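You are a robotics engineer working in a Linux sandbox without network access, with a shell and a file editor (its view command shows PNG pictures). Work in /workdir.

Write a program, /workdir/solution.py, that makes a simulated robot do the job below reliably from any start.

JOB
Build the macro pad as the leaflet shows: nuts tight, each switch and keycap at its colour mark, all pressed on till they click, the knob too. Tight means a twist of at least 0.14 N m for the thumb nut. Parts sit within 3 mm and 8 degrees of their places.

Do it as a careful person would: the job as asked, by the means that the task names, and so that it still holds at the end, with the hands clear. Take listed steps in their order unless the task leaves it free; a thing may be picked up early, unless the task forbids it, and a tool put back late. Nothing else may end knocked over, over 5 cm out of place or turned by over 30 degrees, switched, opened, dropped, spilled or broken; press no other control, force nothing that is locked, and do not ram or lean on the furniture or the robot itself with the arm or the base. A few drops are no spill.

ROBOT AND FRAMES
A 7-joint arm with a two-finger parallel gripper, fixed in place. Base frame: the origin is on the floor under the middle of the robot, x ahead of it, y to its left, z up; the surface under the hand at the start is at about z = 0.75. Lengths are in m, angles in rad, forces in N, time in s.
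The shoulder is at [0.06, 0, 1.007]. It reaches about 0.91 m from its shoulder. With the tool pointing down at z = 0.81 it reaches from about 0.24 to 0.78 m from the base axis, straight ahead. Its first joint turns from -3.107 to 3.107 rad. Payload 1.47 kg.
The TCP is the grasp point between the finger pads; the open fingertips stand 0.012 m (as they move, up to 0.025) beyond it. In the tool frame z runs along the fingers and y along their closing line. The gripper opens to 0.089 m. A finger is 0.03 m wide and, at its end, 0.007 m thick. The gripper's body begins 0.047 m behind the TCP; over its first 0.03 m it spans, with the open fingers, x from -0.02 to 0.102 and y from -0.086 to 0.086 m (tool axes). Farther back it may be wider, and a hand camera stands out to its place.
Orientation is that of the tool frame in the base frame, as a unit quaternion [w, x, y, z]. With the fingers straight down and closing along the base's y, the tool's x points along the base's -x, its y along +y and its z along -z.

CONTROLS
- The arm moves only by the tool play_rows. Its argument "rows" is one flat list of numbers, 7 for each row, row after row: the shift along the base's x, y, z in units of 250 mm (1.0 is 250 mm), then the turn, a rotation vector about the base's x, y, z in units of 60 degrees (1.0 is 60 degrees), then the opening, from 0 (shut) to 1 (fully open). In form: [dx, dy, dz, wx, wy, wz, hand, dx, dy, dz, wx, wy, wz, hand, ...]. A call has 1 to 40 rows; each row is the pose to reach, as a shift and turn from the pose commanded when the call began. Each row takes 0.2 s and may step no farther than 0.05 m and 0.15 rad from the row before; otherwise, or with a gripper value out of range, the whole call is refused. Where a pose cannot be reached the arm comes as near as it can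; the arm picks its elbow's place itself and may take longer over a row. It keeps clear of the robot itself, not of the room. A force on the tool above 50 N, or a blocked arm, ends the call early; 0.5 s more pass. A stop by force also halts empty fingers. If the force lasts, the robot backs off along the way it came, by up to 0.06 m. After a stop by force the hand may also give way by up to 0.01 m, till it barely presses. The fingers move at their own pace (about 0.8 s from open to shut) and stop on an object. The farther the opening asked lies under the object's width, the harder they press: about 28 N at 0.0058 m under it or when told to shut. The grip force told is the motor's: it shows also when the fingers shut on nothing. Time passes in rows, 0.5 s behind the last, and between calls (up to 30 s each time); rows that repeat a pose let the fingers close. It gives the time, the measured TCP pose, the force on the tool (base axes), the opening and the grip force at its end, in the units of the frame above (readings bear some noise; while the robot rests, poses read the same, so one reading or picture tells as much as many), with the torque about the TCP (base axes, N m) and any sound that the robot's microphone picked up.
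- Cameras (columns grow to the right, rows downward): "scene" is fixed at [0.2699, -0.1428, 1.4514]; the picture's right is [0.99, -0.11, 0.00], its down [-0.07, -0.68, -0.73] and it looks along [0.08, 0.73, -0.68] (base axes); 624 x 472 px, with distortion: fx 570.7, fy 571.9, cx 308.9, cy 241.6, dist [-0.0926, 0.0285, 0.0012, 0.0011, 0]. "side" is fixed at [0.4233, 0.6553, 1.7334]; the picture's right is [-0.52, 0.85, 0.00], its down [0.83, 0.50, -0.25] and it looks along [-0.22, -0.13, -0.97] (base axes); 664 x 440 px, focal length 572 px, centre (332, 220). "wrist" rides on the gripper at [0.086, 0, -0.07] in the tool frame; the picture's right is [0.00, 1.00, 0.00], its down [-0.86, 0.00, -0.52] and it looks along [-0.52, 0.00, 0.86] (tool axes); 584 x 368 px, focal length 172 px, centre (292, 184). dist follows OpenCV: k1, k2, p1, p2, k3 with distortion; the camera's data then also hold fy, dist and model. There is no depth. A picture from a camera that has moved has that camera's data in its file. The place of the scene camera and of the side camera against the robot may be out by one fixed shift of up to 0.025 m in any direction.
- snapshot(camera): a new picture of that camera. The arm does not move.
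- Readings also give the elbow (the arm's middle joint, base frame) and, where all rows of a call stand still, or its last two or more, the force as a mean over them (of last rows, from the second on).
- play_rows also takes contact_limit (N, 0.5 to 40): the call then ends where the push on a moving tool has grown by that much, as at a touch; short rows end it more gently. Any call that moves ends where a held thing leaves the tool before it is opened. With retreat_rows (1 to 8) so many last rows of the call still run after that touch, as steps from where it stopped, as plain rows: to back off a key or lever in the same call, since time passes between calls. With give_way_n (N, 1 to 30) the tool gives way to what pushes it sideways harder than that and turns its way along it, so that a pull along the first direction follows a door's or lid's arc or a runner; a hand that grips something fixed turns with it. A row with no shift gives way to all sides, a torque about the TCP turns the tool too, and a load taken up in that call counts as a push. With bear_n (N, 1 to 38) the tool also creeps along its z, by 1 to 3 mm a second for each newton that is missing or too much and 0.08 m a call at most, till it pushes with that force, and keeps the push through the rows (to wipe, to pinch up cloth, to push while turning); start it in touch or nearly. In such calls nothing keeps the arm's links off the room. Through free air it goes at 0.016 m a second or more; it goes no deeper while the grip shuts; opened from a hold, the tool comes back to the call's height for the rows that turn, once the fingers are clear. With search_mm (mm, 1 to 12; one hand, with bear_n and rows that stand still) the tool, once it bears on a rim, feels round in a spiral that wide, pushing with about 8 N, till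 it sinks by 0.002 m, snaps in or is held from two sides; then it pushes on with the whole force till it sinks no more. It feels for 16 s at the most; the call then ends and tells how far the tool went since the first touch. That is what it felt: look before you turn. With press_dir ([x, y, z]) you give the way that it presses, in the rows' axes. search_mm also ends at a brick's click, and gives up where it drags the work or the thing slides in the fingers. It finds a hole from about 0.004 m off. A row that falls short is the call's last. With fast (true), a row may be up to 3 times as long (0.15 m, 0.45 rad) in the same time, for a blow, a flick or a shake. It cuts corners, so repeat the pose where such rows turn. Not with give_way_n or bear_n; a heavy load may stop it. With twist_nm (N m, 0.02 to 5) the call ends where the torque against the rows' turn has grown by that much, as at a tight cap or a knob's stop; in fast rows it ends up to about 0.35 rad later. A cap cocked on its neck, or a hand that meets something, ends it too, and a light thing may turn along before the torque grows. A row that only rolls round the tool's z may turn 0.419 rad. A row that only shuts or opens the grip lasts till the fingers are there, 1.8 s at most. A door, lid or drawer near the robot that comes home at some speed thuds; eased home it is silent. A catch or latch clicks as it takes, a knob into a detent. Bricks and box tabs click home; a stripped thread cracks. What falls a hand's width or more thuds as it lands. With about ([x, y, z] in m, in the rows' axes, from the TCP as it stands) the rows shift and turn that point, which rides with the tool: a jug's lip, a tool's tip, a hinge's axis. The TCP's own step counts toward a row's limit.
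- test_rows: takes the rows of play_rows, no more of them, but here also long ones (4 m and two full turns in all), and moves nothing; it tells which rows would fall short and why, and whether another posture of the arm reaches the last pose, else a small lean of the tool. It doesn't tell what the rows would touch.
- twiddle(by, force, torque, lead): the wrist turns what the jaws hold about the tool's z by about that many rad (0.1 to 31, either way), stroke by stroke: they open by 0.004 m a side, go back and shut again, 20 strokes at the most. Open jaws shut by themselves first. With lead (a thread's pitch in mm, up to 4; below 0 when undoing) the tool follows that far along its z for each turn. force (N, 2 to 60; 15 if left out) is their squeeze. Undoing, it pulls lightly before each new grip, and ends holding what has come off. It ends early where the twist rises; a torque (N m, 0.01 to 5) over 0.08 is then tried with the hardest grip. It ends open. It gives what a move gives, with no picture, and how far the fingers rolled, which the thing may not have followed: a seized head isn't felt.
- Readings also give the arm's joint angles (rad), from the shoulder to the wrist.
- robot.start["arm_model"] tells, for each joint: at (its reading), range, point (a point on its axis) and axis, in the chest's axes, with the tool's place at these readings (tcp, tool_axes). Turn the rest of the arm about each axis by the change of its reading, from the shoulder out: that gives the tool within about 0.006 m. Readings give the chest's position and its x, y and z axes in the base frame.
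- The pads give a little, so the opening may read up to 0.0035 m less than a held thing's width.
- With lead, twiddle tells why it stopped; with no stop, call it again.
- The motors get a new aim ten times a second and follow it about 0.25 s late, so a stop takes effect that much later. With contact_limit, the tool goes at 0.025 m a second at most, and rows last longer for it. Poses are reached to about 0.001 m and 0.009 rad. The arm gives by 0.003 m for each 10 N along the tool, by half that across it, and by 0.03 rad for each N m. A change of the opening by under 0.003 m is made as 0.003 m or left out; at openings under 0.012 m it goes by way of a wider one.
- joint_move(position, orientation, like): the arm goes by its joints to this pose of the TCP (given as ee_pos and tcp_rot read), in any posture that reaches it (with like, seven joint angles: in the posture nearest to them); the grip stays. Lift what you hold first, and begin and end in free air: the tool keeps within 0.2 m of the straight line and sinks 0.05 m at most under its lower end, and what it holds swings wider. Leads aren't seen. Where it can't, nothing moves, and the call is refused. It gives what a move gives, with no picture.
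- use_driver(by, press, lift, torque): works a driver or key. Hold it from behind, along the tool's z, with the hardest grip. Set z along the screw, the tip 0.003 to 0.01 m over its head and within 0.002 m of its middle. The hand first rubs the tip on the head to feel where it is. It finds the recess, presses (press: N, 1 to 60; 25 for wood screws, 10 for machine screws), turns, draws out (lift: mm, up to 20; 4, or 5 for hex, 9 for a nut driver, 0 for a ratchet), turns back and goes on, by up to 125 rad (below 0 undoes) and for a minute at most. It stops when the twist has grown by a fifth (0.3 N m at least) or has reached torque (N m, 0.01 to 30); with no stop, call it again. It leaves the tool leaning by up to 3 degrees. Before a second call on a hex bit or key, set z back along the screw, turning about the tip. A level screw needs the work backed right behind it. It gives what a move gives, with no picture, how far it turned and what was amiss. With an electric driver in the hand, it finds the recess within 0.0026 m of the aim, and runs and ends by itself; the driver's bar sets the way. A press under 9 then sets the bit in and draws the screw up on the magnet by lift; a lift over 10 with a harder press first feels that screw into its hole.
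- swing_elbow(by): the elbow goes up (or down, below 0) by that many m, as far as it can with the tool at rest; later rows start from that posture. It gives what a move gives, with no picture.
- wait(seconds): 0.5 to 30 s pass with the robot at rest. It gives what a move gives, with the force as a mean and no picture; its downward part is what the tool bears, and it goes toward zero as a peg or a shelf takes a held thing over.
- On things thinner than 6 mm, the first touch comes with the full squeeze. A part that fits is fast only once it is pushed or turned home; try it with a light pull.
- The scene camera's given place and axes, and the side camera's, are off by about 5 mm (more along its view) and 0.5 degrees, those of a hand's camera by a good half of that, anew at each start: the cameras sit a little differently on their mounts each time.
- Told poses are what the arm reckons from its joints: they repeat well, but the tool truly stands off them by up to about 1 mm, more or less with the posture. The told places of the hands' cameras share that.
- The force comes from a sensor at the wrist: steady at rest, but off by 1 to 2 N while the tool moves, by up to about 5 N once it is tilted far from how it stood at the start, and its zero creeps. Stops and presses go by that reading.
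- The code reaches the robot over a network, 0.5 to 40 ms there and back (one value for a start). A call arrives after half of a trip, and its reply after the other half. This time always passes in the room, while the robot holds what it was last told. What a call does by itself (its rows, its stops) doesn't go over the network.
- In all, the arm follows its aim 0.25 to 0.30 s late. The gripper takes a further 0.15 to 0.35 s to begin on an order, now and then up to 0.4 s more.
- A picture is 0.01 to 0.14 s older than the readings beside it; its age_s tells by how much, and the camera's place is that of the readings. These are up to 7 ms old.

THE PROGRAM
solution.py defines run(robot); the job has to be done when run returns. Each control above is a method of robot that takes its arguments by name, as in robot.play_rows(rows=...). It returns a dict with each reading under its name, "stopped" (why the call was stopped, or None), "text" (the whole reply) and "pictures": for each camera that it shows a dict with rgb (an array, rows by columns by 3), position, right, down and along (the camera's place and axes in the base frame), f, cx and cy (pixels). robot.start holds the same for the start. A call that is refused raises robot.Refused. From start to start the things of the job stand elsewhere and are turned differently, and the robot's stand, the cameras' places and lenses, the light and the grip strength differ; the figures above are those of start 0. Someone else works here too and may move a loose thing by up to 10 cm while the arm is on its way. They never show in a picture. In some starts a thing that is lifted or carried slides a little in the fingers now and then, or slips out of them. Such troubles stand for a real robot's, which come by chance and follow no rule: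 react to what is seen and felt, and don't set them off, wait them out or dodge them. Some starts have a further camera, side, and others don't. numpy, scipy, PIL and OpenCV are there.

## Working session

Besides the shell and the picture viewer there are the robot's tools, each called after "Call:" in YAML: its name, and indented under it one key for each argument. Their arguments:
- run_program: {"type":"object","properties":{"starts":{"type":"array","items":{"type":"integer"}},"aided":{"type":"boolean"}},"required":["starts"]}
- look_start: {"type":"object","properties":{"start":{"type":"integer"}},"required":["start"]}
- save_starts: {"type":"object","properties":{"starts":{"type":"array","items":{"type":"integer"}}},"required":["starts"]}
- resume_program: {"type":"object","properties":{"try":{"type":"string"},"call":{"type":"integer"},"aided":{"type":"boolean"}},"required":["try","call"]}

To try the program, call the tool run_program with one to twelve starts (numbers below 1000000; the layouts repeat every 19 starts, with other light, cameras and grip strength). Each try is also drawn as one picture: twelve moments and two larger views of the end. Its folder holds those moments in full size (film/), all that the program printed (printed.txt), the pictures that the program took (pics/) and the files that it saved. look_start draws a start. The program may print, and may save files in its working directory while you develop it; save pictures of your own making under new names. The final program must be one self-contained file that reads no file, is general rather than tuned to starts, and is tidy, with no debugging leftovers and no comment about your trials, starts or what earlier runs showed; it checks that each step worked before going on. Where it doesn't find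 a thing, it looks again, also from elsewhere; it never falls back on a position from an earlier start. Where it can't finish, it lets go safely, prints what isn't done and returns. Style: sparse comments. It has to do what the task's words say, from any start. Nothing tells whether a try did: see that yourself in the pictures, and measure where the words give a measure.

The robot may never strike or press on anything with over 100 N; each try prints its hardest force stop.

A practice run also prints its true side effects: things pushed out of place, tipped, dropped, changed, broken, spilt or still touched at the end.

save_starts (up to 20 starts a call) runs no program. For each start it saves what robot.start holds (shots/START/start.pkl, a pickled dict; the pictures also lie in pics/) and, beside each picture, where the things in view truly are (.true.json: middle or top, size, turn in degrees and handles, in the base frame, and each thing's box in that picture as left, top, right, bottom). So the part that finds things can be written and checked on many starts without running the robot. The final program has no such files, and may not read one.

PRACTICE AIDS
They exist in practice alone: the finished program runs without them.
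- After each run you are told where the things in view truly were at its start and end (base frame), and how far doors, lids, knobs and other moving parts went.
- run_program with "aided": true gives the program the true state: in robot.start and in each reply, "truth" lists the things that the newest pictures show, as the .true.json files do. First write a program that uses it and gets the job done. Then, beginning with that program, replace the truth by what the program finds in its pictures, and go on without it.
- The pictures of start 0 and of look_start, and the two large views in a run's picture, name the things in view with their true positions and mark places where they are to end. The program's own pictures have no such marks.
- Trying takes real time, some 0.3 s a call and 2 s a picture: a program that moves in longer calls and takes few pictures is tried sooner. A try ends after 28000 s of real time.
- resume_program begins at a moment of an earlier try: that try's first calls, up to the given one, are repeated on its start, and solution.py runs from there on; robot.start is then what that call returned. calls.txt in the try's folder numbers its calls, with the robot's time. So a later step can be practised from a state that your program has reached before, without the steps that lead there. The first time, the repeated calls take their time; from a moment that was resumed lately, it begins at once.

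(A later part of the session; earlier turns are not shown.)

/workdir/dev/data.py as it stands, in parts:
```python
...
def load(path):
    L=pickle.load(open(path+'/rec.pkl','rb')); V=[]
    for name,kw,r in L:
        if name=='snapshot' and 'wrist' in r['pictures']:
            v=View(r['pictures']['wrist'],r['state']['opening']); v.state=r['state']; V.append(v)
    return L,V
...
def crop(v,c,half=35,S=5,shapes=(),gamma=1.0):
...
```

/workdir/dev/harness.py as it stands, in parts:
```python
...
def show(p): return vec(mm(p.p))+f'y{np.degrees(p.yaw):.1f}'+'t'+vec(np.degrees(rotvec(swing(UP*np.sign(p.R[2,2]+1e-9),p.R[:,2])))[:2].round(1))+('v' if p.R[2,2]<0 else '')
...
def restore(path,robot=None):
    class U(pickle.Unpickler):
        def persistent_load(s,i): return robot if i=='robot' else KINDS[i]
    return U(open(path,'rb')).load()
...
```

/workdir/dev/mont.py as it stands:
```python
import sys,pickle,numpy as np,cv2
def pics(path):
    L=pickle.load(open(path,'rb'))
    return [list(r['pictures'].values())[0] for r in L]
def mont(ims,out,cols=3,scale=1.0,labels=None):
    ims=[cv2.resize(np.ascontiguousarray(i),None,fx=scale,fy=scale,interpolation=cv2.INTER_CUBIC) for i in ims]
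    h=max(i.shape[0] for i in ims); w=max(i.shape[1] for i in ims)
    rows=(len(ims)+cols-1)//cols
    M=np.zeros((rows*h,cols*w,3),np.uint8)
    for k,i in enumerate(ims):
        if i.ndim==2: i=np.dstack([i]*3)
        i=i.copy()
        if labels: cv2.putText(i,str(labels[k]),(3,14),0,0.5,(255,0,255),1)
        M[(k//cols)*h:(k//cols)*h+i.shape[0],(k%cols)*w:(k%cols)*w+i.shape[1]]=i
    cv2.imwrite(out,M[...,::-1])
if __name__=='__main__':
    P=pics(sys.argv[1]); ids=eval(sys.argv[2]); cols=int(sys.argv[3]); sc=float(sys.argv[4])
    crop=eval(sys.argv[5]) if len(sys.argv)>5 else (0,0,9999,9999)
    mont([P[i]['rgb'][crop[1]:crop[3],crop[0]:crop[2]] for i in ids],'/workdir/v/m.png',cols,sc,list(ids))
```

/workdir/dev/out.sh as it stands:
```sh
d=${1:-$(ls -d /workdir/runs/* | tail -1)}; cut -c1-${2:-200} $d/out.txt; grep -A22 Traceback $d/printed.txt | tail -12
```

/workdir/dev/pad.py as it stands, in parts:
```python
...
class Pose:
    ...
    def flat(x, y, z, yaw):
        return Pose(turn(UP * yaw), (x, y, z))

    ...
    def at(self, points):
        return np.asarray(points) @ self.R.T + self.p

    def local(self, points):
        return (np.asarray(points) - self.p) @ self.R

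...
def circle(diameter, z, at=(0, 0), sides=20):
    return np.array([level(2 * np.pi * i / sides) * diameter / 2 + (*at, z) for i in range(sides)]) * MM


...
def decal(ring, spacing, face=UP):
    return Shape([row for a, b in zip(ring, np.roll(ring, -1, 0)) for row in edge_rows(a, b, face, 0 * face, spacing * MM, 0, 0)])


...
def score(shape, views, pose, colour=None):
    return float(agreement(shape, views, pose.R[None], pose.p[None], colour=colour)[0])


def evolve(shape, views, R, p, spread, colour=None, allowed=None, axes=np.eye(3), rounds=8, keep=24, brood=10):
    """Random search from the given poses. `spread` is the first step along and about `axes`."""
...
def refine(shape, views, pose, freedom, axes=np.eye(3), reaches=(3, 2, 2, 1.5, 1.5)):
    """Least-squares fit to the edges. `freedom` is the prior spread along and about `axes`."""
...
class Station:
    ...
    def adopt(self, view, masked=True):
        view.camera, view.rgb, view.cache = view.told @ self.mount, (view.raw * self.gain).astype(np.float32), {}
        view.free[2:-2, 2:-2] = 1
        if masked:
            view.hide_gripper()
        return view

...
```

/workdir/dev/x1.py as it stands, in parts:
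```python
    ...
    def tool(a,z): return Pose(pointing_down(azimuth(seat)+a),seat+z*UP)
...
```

```bash
cd /workdir; bash dev/out.sh runs/032_start9 140 | tail -32; bash dev/out.sh runs/032_start18 140 | awk '/-- knob/{f=1} f' | grep -E "confirm|in hand" | head -12;  bash dev/out.sh runs/032_start2 140 | awk '/-- knob/{f=1} f' | head -50
```

```text
844/107 search -1.2m [0.6 0.2 -7.3]mm True stopped in row 10: it sank and bears again, or is held from two sides;
846/107 BUILT green keycap
-- blue keycap call 846 864s
850/109 confirm blue keycap 0.77 [148.8 508.2 757.7]y-51.7t[13.9 -18.4]
850/109 grasp False 8.37 0.34 17.6m 27.6m [0.2 5.7 22]y89.9t[-14.4 0.5]v
853/110 hover 0.77 [0.3 -0.4 0.2]y-0.1t[-0 -0]
854/110 touched [-0.8 0.6 -0.8]mm 1.0m
856/110 gripped 18.0m 23.30 [0.9 1.5 -1] -0.1m
859/111 in hand 0.66 [0.3 0 0.3]y0.0t[-0 -0]
859/111 set down [200.4 533.8 784.4]y75.3t[-13.9 3.6]v
-- blue keycap call 865 878s
869/113 confirm blue keycap 0.84 [199.2 529.8 760.8]y75.4t[0 0]
869/113 grasp True 0.15 0.58 17.5m 27.5m [0 5 20.6]y-90.0t[0 0]v
872/114 hover 0.81 [-0.2 0.1 0]y0.2t[0 0]
873/114 touched [0.3 0.5 -1.1]mm 1.0m
875/114 gripped 18.0m 22.80 [0.5 1.3 -0.9] -0.1m
880/115 pad 0.81 0.42 [-0 -0.1 0]y-0.0t[0 0]
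880/115 in hand 0.83 [-0.4 -0.1 -0.5]y-0.0t[0 -0]
885/115 search -0.9m [0.7 0.4 -7]mm True stopped in row 10: it sank and bears again, or is held from two sides;
887/115 BUILT blue keycap
-- purple keycap call 887 898s
891/117 confirm purple keycap 0.67 [293.5 365.3 757.2]y-44.9t[17.9 -16.5]
891/117 grasp False 8.38 0.59 17.7m 27.7m [-0.4 0.3 20]y90.0t[-24.4 -1]v
894/118 hover 0.66 [-0.7 0 -0]y-0.2t[0 -0.1]
895/118 touched [-0.7 0.4 -0.5]mm 0.5m
897/118 gripped 18.0m 22.60 [0.7 1.3 -1.3] -0.5m
900/119 in hand 0.86 [1.9 0 1.5]y-0.0t[-0 23.6]
900/119 set down [319.6 408.8 785.9]y-46.7t[0 0]v
-- purple keycap call 907 913s
911/121 confirm purple keycap 0.68 [326 399.8 756.2]y43.5t[0 0]
STUCK the fingers can't get at the purple keycap
end 912 917s
830/140 confirm knob 0.64 [619.5 366.3 764.7]y60.1t[0 7.9]
839/142 in hand 0.55 [0.2 0.1 0.1]y0.0t[-0 6.4]
849/144 confirm knob 0.62 [582.8 385.7 765.3]y-179.2t[-0.8 10.1]
858/146 in hand 0.55 [0.1 0.1 0.1]y-0.0t[0 9.6]
868/148 confirm knob 0.61 [582.1 385.5 765]y120.4t[-1.6 11]
877/150 in hand 0.58 [0.5 0.1 0.4]y-0.0t[0 12.3]
887/152 confirm knob 0.62 [581.8 385 764.6]y120.8t[-3.4 12.2]
896/154 in hand 0.64 [0.6 0.1 0.4]y-0.0t[-0 13.3]
906/156 confirm knob 0.63 [582.5 385.8 764.4]y-2.5t[-3 11.9]
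915/158 in hand 0.59 [0.9 0.1 0.8]y-0.0t[0 7]
925/160 confirm knob 0.61 [583.9 386.7 764.4]y59.5t[5.1 8]
934/162 in hand 0.55 [0.3 0 0.3]y0.0t[-0 8.6]
-- knob call 906 917s
910/166 confirm knob 0.66 [404 235 763.9]y-3.6t[2.3 10.4]
910/166 grasp False 8.00 0.87 21.7m 31.7m [-3 0.5 16.4]y-8.8t[-1.6 -10.5]v
913/167 hover 0.44 [0.7 0.2 0.1]y-0.0t[0 0]
914/167 touched [0.7 0.8 0.3]mm 0.7m
916/167 gripped 21.7m 28.40 [-0.1 -0.3 -0.3] 0.2m
919/168 in hand 0.56 [0.9 0.1 0.9]y0.0t[-0 6.3]
919/168 set down [410.3 244.9 781.5]y34.9t[2.7 -3.8]v
-- knob call 925 932s
929/170 confirm knob 0.67 [410.8 246.1 763.8]y-179.3t[1.6 7.6]
929/170 grasp False 8.00 0.84 21.9m 31.9m [2.2 -0.5 16.7]y167.3t[1.7 7.6]v
932/171 hover 0.46 [-0.8 -0.1 0.1]y0.0t[0 0]
933/171 touched [0 0.4 0]mm 0.7m
935/171 gripped 22.0m 27.80 [-0.3 -0.2 -0.4] 0.5m
938/172 in hand 0.57 [0.5 0.1 0.4]y0.0t[-0 0]
938/172 set down [409.4 244.2 782.2]y34.9t[4.5 -6.4]v
-- knob call 944 945s
948/174 confirm knob 0.67 [411 246 763.4]y60.2t[-1.1 11.9]
948/174 grasp False 8.00 0.85 22.0m 32.0m [-2.1 2.9 16.9]y-54.5t[-9.7 -6.9]v
951/175 hover 0.41 [0.3 0 0]y0.0t[-0 -0]
952/175 touched [0 -0.2 0.1]mm 0.7m
954/175 gripped 22.0m 28.10 [-0.1 -0.2 -0.3] 0.4m
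957/176 in hand 0.69 [0.6 0 0.4]y-0.0t[-0 11.3]
957/176 set down [411 245.3 781]y34.9t[0.3 -0.4]v
-- knob call 963 959s
967/178 confirm knob 0.67 [412.4 246.3 762.9]y0.0t[0 0]
967/178 grasp True 0.0m 0.60 22.0m 32.0m [0 0 22.3]y90.0t[0 0]v
970/179 hover 0.56 [0.1 -0.5 0]y0.0t[0 0]
972/179 gripped 21.7m 27.30 [-0.2 -0.3 -0.2] 0.3m
977/180 pad 0.81 0.39 [0.1 0.1 0]y-0.0t[0 0]
977/180 in hand 0.44 [0.1 -0 0.1]y0.0t[0 -0]
983/180 search -0.7m [1.1 0.7 -11.2]mm False stopped in row 10: it sank and bears again, or is held from two sides;
984/180 bear -1.5m False
991/180 press 16 [-2.9 -6.6 16.3] False 0.6m
992/180 press 23 [-5.1 -9.9 23.5] True 0.2m
992/180 BUILT knob
ALL DONE
end 994 983s
```

```bash
cd /workdir; cat src/c_fit.py; cat dev/harness.py dev/last.py
```

```text
# ---------------------------------------------------------------- fitting edge models to pictures

class Shape:
    """Points along a solid's edges, with the edge direction and the two faces that meet there.
    Outline points weigh 1, creases `crease`; `rim` marks the outline of the coloured body."""

    FIELDS = ("points", "along", "face_a", "face_b", "length", "crease", "rim")

    def __init__(self, rows):
        self.rows = rows
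        for name, column in zip(self.FIELDS, zip(*rows)):
            setattr(self, name, np.array(column, np.float32))
        self.depth_a = (self.points * self.face_a).sum(1)
        self.depth_b = (self.points * self.face_b).sum(1)

    def __add__(self, other):
        return Shape(self.rows + other.rows)

    def lowered(self, by):
        return Shape([(row[0] - by * UP, *row[1:]) for row in self.rows])

    def crosswise(self):
        return Shape([row for row in self.rows if abs(row[1][0]) < 0.7])

    def seen(self, view, R, p):
        """For a batch of poses: pixel, image normal and weight of each point, and whether it is outline."""
        R, p = np.asarray(R, np.float32), np.asarray(p, np.float32)
        offset = p - view.camera.p.astype(np.float32)
        eye = -np.einsum("hji,hj->hi", R, offset)
        a, b = eye @ self.face_a.T > self.depth_a, eye @ self.face_b.T > self.depth_b
        camera = view.camera.R.astype(np.float32)
        into = (camera.T @ R).transpose(1, 0, 2)
        X = into @ self.points.T + (offset @ camera).T[..., None]
        T = into @ self.along.T
        depth = np.maximum(X[2], 0.01)
        x, y = X[0] / depth, X[1] / depth
        tx, ty = T[0] - x * T[2], T[1] - y * T[2]
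        size = np.sqrt(tx * tx + ty * ty) + 1e-6
        uv = np.stack([x, y], -1) * np.float32(view.f[0]) + view.centre.astype(np.float32)
        outline = a ^ b
        weight = (outline + (a & b) * self.crease) * self.length * np.minimum(size, 1) * (X[2] > 0.02)
        return uv, np.stack([ty / size, -tx / size], -1), weight, outline


def edge_rows(start, end, face_a, face_b, spacing, crease, rim):
    length = np.linalg.norm(end - start)
    n = max(1, round(length / spacing))
    return [(start + (end - start) * (i + 0.5) / n, (end - start) / length, face_a, face_b, length / n / MM, crease, rim) for i in range(n)]


def rect(x, y, z, at=(0, 0)):
    return (np.array([(-x, -y, 2 * z), (x, -y, 2 * z), (x, y, 2 * z), (-x, y, 2 * z)]) / 2 + (*at, 0)) * MM


def circle(diameter, z, at=(0, 0), sides=20):
    return np.array([level(2 * np.pi * i / sides) * diameter / 2 + (*at, z) for i in range(sides)]) * MM


def cross(length, width, z):
    arm = np.array([(length, -width, 2 * z), (length, width, 2 * z), (width, width, 2 * z)]) / 2 * MM
    return np.concatenate([arm @ turn(UP * np.pi / 2 * i).T for i in range(4)])


def loft(rings, spacing, crease=0.0, rim=0.0, hole=False, foot=True):
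    """A solid (or a hole) through level rings, from the bottom up."""
    spacing, k, rows = spacing * MM, len(rings[0]), []
    walls = [unit(np.cross(np.roll(low, -1, 0) - low, high - low)) * (-1 if hole else 1) for low, high in zip(rings, rings[1:])]
    faces = [np.tile(-UP, (k, 1))] + walls + [np.tile(UP, (k, 1))]
    for j, ring in enumerate(rings):
        for i in range(k):
            if j or foot:
                rows += edge_rows(ring[i], ring[(i + 1) % k], faces[j][i], faces[j + 1][i], spacing, crease, rim)
            if j and not hole and rings[j][0, 2] - rings[j - 1][0, 2] > 2.5 * MM:
                rows += edge_rows(rings[j - 1][i], ring[i], faces[j][i - 1], faces[j][i], spacing, crease * (k == 4) / 2, rim)
    return Shape(rows)


def decal(ring, spacing, face=UP):
    return Shape([row for a, b in zip(ring, np.roll(ring, -1, 0)) for row in edge_rows(a, b, face, 0 * face, spacing * MM, 0, 0)])


CHANNELS = np.array([(0.33, 0.34, 0.33), (0.6, -0.6, 0), (0.35, 0.35, -0.7)], np.float32)
FAINT = 0.02


def gradients(view, blur):
    if ("gradients", blur) not in view.cache:
        image = cv2.GaussianBlur(view.rgb @ CHANNELS.T, (0, 0), blur)
        light = cv2.GaussianBlur(image[..., 0], (0, 0), 5)[..., None] + 30
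        gx, gy = (cv2.Sobel(image, -1, *order, ksize=1, scale=0.5) for order in ((1, 0), (0, 1)))
        view.cache["gradients", blur] = gx, gy, light
    return view.cache["gradients", blur]


def edge_field(view, blur):
    """Edge direction (as a double angle), its length rising to 1 with the contrast."""
    if ("field", blur) not in view.cache:
        gx, gy, light = gradients(view, max(0.7, blur * 0.6))
        tensor = np.dstack([(gx * gx).sum(2), (gy * gy).sum(2), (gx * gy).sum(2)]) / light ** 2
        xx, yy, xy = cv2.GaussianBlur(tensor, (0, 0), blur * 0.7).transpose(2, 0, 1)
        power = xx + yy
        peak = cv2.dilate(power, np.ones((2 * int(blur + 1) + 1,) * 2))
        view.cache["field", blur] = np.dstack([xx - yy, 2 * xy]) / (np.sqrt(power * peak) + (FAINT / blur) ** 2)[..., None]
    return view.cache["field", blur]


def agreement(shape, views, R, p, blur=1.0, colour=None):
    """How well each pose of a batch explains the pictures: about 0 for chance, near 1 for a fit."""
    total, weights, wanted = np.zeros((3, len(p)))
    tint, rims = np.zeros((2, len(p)))
    for view in views:
        uv, normal, weight, outline = shape.seen(view, R, p)
        wanted += weight.sum(1)
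        weight = weight * lookup(view.free, uv)
        field = lookup(edge_field(view, blur), uv)
        nx, ny = normal[..., 0], normal[..., 1]
        total += (weight * (field[..., 0] * (nx * nx - ny * ny) + field[..., 1] * 2 * nx * ny)).sum(1)
        weights += weight.sum(1)
        if colour:
            outward = uv - view.project(p)[:, None].astype(np.float32)
            step = normal * (np.sign((outward * normal).sum(-1)) * (1.2 + 0.6 * blur))[..., None]
            share, rim = colour_share(view, colour), weight * outline * shape.rim
            tint += (rim * (lookup(share, uv - step) - lookup(share, uv + step))).sum(1)
            rims += rim.sum(1)
    cover = np.minimum(1, weights / np.maximum(0.3 * wanted, 1e-6))
    edges = total / np.maximum(weights, 1e-6)
    return cover * ((edges + tint / np.maximum(rims, 1e-6)) / 2 if colour else edges)


def score(shape, views, pose, colour=None):
    return float(agreement(shape, views, pose.R[None], pose.p[None], colour=colour)[0])


def evolve(shape, views, R, p, spread, colour=None, allowed=None, axes=np.eye(3), rounds=8, keep=24, brood=10):
    """Random search from the given poses. `spread` is the first step along and about `axes`."""
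    rng = np.random.default_rng(0)
    for i in range(rounds + 1):
        blur = 2.0 if i < rounds / 2 else 1.0
        scores = np.concatenate([agreement(shape, views, R[j:j + 500], p[j:j + 500], blur, colour) for j in range(0, len(p), 500)])
        if allowed:
            scores = scores - allowed(R, p)
        best = np.argsort(-scores)[:keep if i < rounds - 2 else keep // 3]
        if i == rounds:
            return [Pose(R[j], p[j]) for j in best]
        R, p = np.repeat(R[best], brood, 0), np.repeat(p[best], brood, 0)
        steps = rng.normal(size=(len(p), 6)) * spread * 0.8 ** i * rng.uniform(0.2, 1, (len(p), 1))
        steps[::brood] = 0
        R, p = turn(steps[:, 3:] @ axes.T) @ R, p + steps[:, :3] @ axes.T


def edge_offsets(shape, view, pose, reach):
    """For each visible model point: where it is, its image normal, how far off the picture's edge lies, and a weight."""
    uv, normal, weight, _ = (a[0] for a in shape.seen(view, pose.R[None], pose.p[None]))
    use = (weight > 0) & (lookup(view.free, uv + 2 * normal) > 0.99) & (lookup(view.free, uv - 2 * normal) > 0.99)
    if use.sum() < 3:
        return np.zeros((0, 3)), np.zeros((0, 2)), np.zeros(0), np.zeros(0)
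    uv, normal, weight = uv[use], normal[use], weight[use]
    offsets = np.arange(-reach - 0.5, reach + 0.6, 0.5, dtype=np.float32)
    gx, gy, light = gradients(view, 0.6)
    slope = 0
    for aside in (-1, 0, 1):
        at = (uv + aside * normal[:, ::-1] * (1, -1))[:, None] + offsets[:, None] * normal[:, None]
        at = at.astype(np.float32)
        slope = slope + sum(cv2.remap(g, at, None, cv2.INTER_CUBIC) * normal[:, i, None, None] for i, g in enumerate((gx, gy))) / 3
    strength = np.linalg.norm(slope, axis=2) / lookup(light, uv)
    mid = strength[:, 1:-1]
    peaks = mid * (mid >= strength[:, :-2]) * (mid >= strength[:, 2:]) * np.exp(-0.5 * (offsets[1:-1] / reach) ** 2)
    i, k = np.arange(len(uv)), peaks.argmax(1) + 1
    left, top, right = strength[i, k - 1], strength[i, k], strength[i, k + 1]
    offset = offsets[k] + 0.25 * (left - right) / np.minimum(left - 2 * top + right, -1e-6)
    weight = weight * (peaks.max(1) > 0) * top ** 2 / (top ** 2 + (1.5 * FAINT) ** 2)
    return pose.at(shape.points[use]), normal, np.clip(offset, -reach - 1, reach + 1), weight


def refine(shape, views, pose, freedom, axes=np.eye(3), reaches=(3, 2, 2, 1.5, 1.5)):
    """Least-squares fit to the edges. `freedom` is the prior spread along and about `axes`."""
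    freedom, moved = np.asarray(freedom, float), np.zeros(6)
    for reach in reaches:
        rows, targets, weights = [], [], []
        for view in views:
            X, normal, offset, weight = edge_offsets(shape, view, pose, reach)
            flows = [np.broadcast_to(a, X.shape) for a in axes.T] + [np.cross(a, X - pose.p) for a in axes.T]
            here = view.project(X)
            rows.append(np.array([((view.project(X + 1e-5 * f) - here) * normal).sum(1) / 1e-5 for f in flows]).T * freedom)
            targets.append(offset)
            weights.append(weight)
        J, y, w = np.concatenate(rows), np.concatenate(targets), np.concatenate(weights)
        step = np.zeros(6)
        for width in (reach, reach / 2, reach / 3):
            robust = w / (1 + ((y - J @ step) / width) ** 2) ** 2
            step = np.linalg.solve((J.T * robust) @ J + np.eye(6), (J.T * robust) @ y - moved)
        moved += step
        step = step * freedom
        pose = Pose(turn(axes @ step[3:]) @ pose.R, pose.p + axes @ step[:3])
    return pose


FREE = np.array([0.01, 0.01, 0.01, 0.3, 0.3, 0.3])
FLAT = FREE * (1, 1, 0, 0, 0, 1)

COLOURS = ("red", "orange", "yellow", "green", "blue", "purple")
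# hue, its tolerance, and the saturation at which a pixel begins to count and counts fully
TINTS = {"red": (3, 11, 0.2, 0.45), "orange": (24, 7, 0.48, 0.66), "yellow": (47, 9, 0.25, 0.5), "green": (127, 22, 0.12, 0.3),
         "blue": (220, 20, 0.17, 0.38), "purple": (273, 22, 0.15, 0.33), "brass": (40, 8, 0.4, 0.62), "board": (143, 18, 0.12, 0.3)}


def colour_share(view, colour):
    if colour not in view.cache:
        if "hsv" not in view.cache:
            view.cache["hsv"] = hue_sat(cv2.GaussianBlur(view.rgb, (0, 0), 0.6))
        hue, sat, value = view.cache["hsv"]
        centre, width, low, high = TINTS[colour]
        share = ramp(abs(wrap(hue - centre, 360)), width * 1.2, width * 0.5) * ramp(sat, low, high) * ramp(value, 15, 30)
        view.cache[colour] = share.astype(np.float32)
    return view.cache[colour]


import sys,pickle,os,time; sys.path.insert(0,'/workdir/dev')
import pad
from pad import *
from rec import Rec
np.set_printoptions(precision=2,suppress=True,linewidth=170)
def mm(a): return np.round(np.asarray(a)*1000,1)
def vec(a): return '['+' '.join(f'{v:g}' for v in a)+']'
def show(p): return vec(mm(p.p))+f'y{np.degrees(p.yaw):.1f}'+'t'+vec(np.degrees(rotvec(swing(UP*np.sign(p.R[2,2]+1e-9),p.R[:,2])))[:2].round(1))+('v' if p.R[2,2]<0 else '')
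def fmt(a):
    if isinstance(a,Pose): return show(a)
    if isinstance(a,np.ndarray): return vec(mm(a))+'mm' if abs(a).max()<0.05 else vec(a.round(1))
    if isinstance(a,(float,np.floating)): return f'{a*1000:.1f}m' if abs(a)<0.1 else f'{a:.2f}'
    return str(a)[:70]
KINDS={k.name:k for k in [BOARD,SPACER,PLATE,NUT,KNOB,*KEYCAPS.values(),*SWITCHES.values()]}
class P(pickle.Pickler):
    def persistent_id(s,o): return o.name if isinstance(o,(Kind,Layer)) else ('robot' if isinstance(o,Rec) else None)
def checkpoint(job,name): P(open(f'ck_{name}.pkl','wb')).dump((job,job.robot.n))
def restore(path,robot=None):
    class U(pickle.Unpickler):
        def persistent_load(s,i): return robot if i=='robot' else KINDS[i]
    return U(open(path,'rb')).load()
def begin(robot):
    sys.stdout=open('out.txt','w',buffering=1); r=Rec(robot)
    pad.NOTE[0]=lambda *a:print(f'{r.n}/{r.pics}',*map(fmt,a)); return r
def drive(robot,resume=None,until=99,hook=None):
    robot=begin(robot); t0=time.time()
    old=Job.attempt
    def attempt(job,thing):
        checkpoint(job,robot.n); print('--',thing.kind.name,'call',robot.n,f'{time.time()-t0:.0f}s'); return old(job,thing)
    Job.attempt=attempt
    try:
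        if resume: job,robot.n=restore('/workdir/runs/'+resume,robot)
        else: job=Job(robot)
        for t in job.things: t.__dict__.setdefault("pressed",False)
        if hook: hook(job)
        try:
            if not resume: job.survey(); job.measure_base()
            for t in job.things[:until]:
                if not t.built: job.build_in(t)
            print('ALL DONE')
        except (Stuck,robot.Refused) as e: print('STUCK',e)
        job.withdraw(); print('end',robot.n,f'{time.time()-t0:.0f}s')
    finally: Job.attempt=old; robot.save()
from data import *
d=sys.argv[1] if sys.argv[1]!='-' else sorted(glob.glob('/workdir/runs/*'))[-1]
L,V=load(d); ids=eval(sys.argv[2]) if sys.argv[2]!='-' else range(len(V)); x0,y0,x1,y1=eval(sys.argv[5]) if len(sys.argv)>5 else (0,0,584,368)
mont([np.clip(255*(V[i].raw[y0:y1,x0:x1]/255)**0.75,0,255).astype(np.uint8) for i in ids],'/workdir/v/m.png',int(sys.argv[3]),float(sys.argv[4]),[i%len(V) for i in ids])
```

```bash
cd /workdir/dev; cat > k1.py <<'E'
from data import *
from harness import *
def views_of(run,ck):
    job,n=restore(f'/workdir/runs/{run}/ck_{ck}.pkl'); L,V=load(f'/workdir/runs/{run}')
    return job,[job.adopt(v) for v in V]
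if __name__=='__main__':
    ims=[]
    for run,ck,ids,c in (('032_start13',627,(109,110,111,112),(.5577,.3404,.764)),('032_start18',826,(138,139,140,141),(.6195,.3663,.7647)),('032_start2',906,(164,165,166,167),(.404,.235,.764))):
        job,V=views_of(run,ck)
        for i in ids:
            cc=c if i!=ids[-1] else V[i].tool.at((0,0,0.018))
            ims.append(crop(V[i],cc,half=45,S=4,gamma=0.55))
    mont(ims,'/workdir/v/m.png',4,1.0,list(range(12)))
E
python3 k1.py
```

```text
(no output)
```

View /workdir/v/m.png

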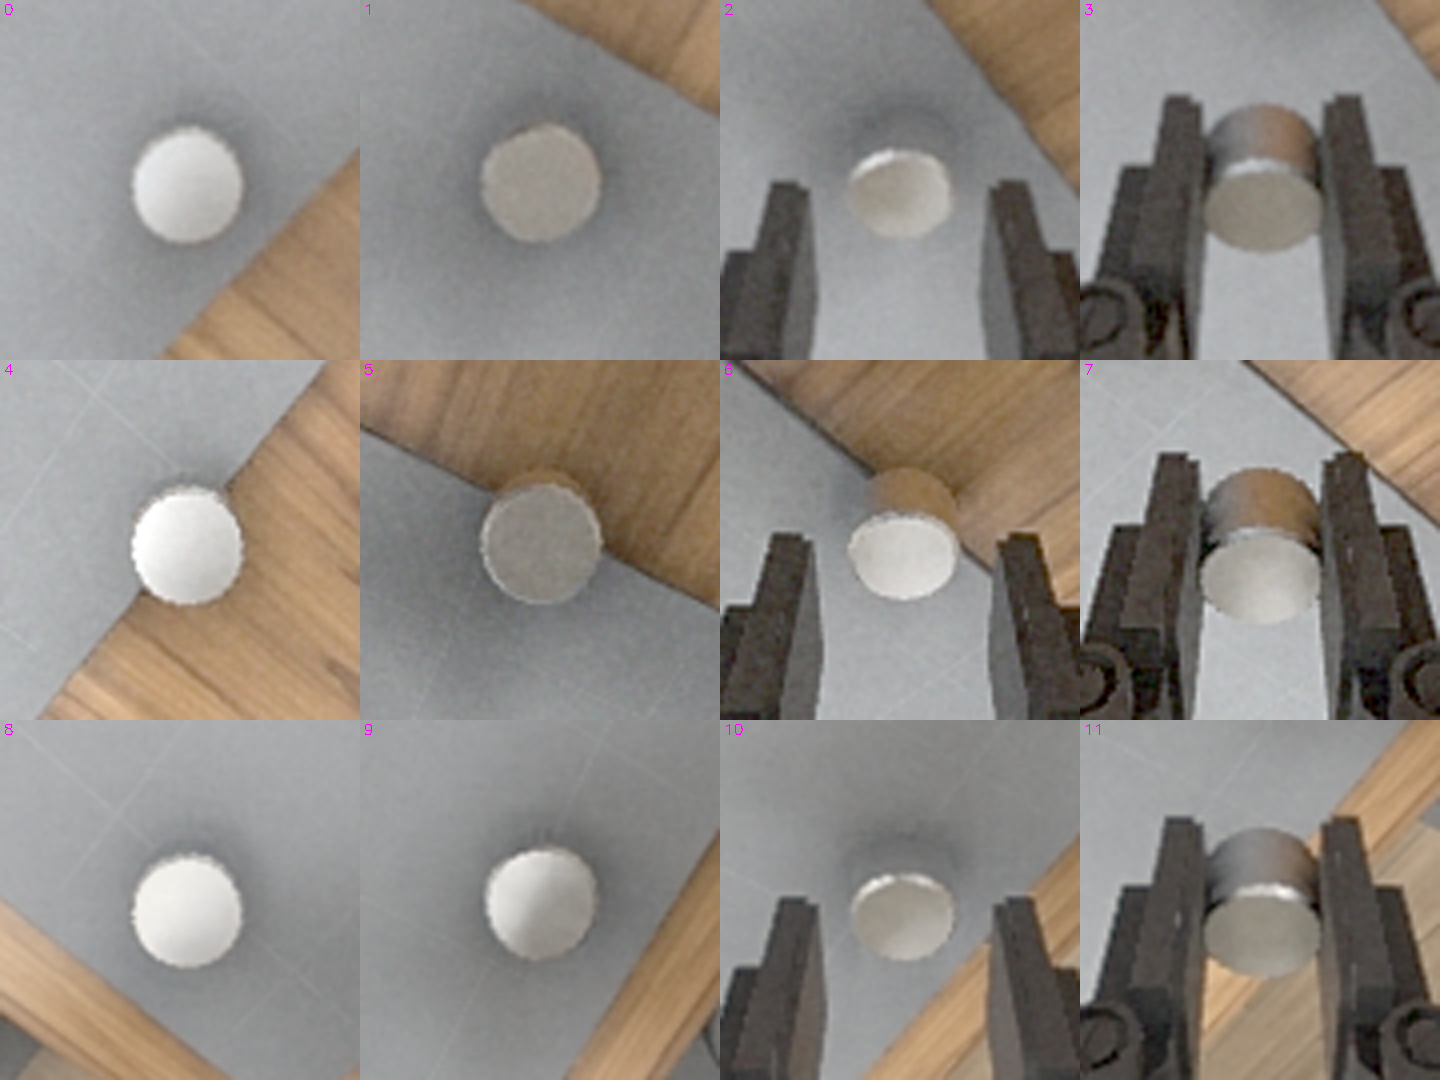

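```bash
cd /workdir/dev; cat > k2.py <<'E'
from k1 import *
job,V=views_of('032_start9',907); ims=[]
k=KEYCAPS['purple']
for i,c in ((115,(.2935,.3653,.757)),(116,(.2935,.3653,.757)),(117,(.2935,.3653,.757)),(118,None),(119,(.326,.3998,.758)),(120,(.326,.3998,.758))):
    ims.append(crop(V[i],c or V[i].tool.at((0,0,0.018)),half=40,S=5,gamma=0.55))
mont(ims,'/workdir/v/m.png',3,1.0,list(range(12)))
print(job.mat.local(np.array([.2935,.3653,.757])),job.mat.local(np.array([.326,.3998,.758])),show(job.mat))
t=job.things[-2]
for z in (0.752,0.756,0.7605,0.764):
    p=refine(k.shape,V[119:121],Pose.flat(.326,.3998,z,np.radians(43.5)),FLAT); print(show(p),score(k.shape,V[119:121],p,k.colour))
E
python3 k2.py
```

```text
[ 0.15 -0.14  0.  ] [ 0.15 -0.09  0.  ] [285.6 569.4 756]y-45.0t[0 0]
[325.2 399.6 752]y43.8t[0 0] 0.6204755327214427
[326 399.8 756]y43.4t[0 0] 0.7592137586794445
[326.6 400 760.5]y42.5t[0 0] 0.7134577791251432
[327.5 400.1 764]y42.7t[0 0] 0.558684619294842
```

View /workdir/v/m.png

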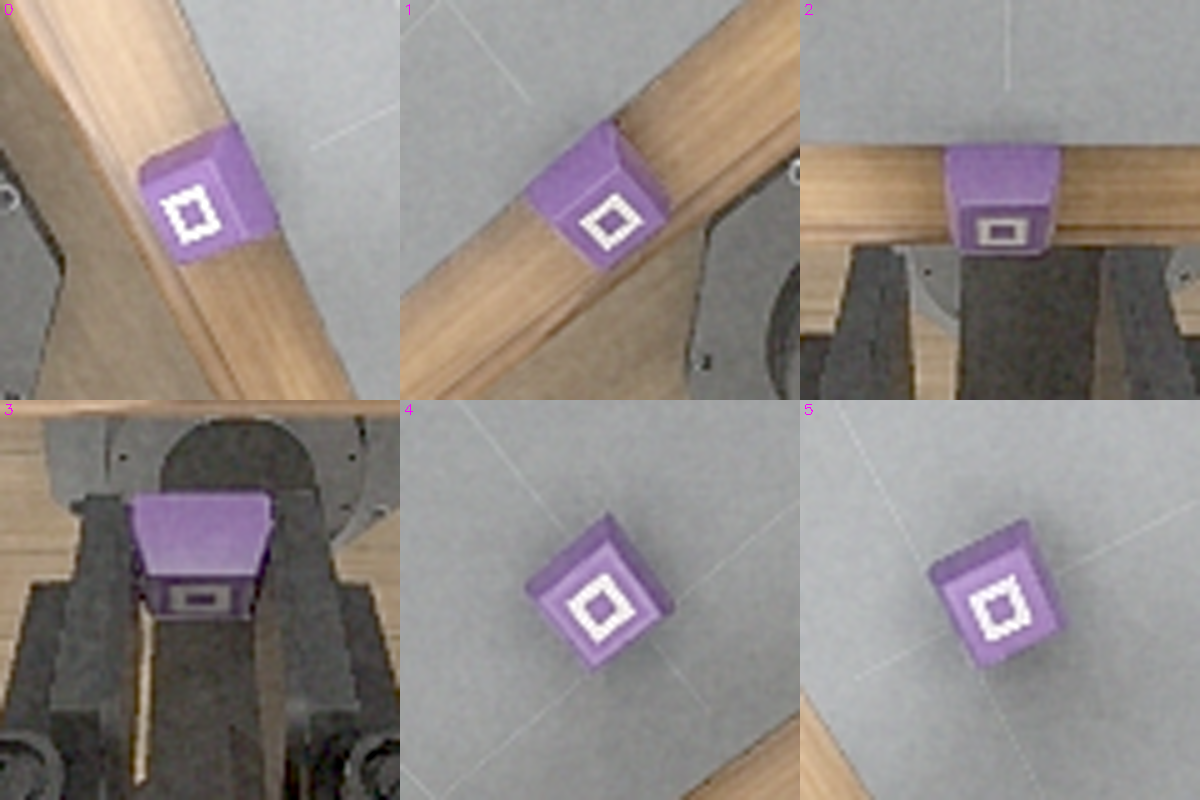

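```bash
cd /workdir/dev; cat > k3.py <<'E'
from k1 import *
sets=[]
for run,ck,ids,c in (('032_start13',627,(109,110),(.5577,.3404,.764)),('032_start13',646,(113,114),(.5442,.3537,.764)),('032_start18',826,(138,139),(.6195,.3663,.7647)),('032_start18',845,(142,143),(.5828,.3857,.7647)),('032_start2',906,(164,165),(.404,.235,.764))):
    job,V=views_of(run,ck); sets.append((job,[V[i] for i in ids],np.array(c),V[ids[1]+1],V[ids[1]+2]))
for d in (20.3,21,21.5,22):
    sh=decal(circle(d,8),3); out=[]
    for job,vs,c,h,ih in sets:
        p=evolve(sh,vs,np.eye(3)[None],c[None],np.array([3,3,3,0,0,0])*MM)[0]; p=refine(sh,vs,p,FREE*(1,1,1,0,0,0))
        q=refine(sh,vs,p,FREE*(1,1,1,1,1,0))
        out.append(f'{score(sh,vs,p):.2f} z{(p.p[2]-job.mat.p[2])*1000:.1f} t{np.degrees(q.tilt):.0f} h{score(sh,[h],refine(sh,[h],p,FLAT*(0.2,0.2,0,0,0,0))):.2f}')
    print(d,' | '.join(out))
E
python3 k3.py
```

```text
20.3 0.71 z10.4 t5 h0.49 | 0.72 z10.6 t5 h0.55 | 0.69 z10.6 t8 h0.77 | 0.69 z11.2 t6 h0.72 | 0.79 z9.8 t6 h0.51
21 0.76 z9.2 t4 h0.53 | 0.78 z9.0 t4 h0.54 | 0.71 z9.6 t9 h0.79 | 0.70 z10.1 t10 h0.69 | 0.83 z8.7 t4 h0.54
21.5 0.77 z8.1 t7 h0.56 | 0.79 z6.8 t7 h0.55 | 0.72 z8.5 t12 h0.79 | 0.71 z9.1 t13 h0.67 | 0.81 z7.6 t8 h0.57
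22 0.78 z6.4 t9 h0.58 | 0.79 z6.5 t9 h0.57 | 0.71 z7.4 t15 h0.78 | 0.69 z7.9 t14 h0.66 | 0.77 z6.8 t11 h0.59
```

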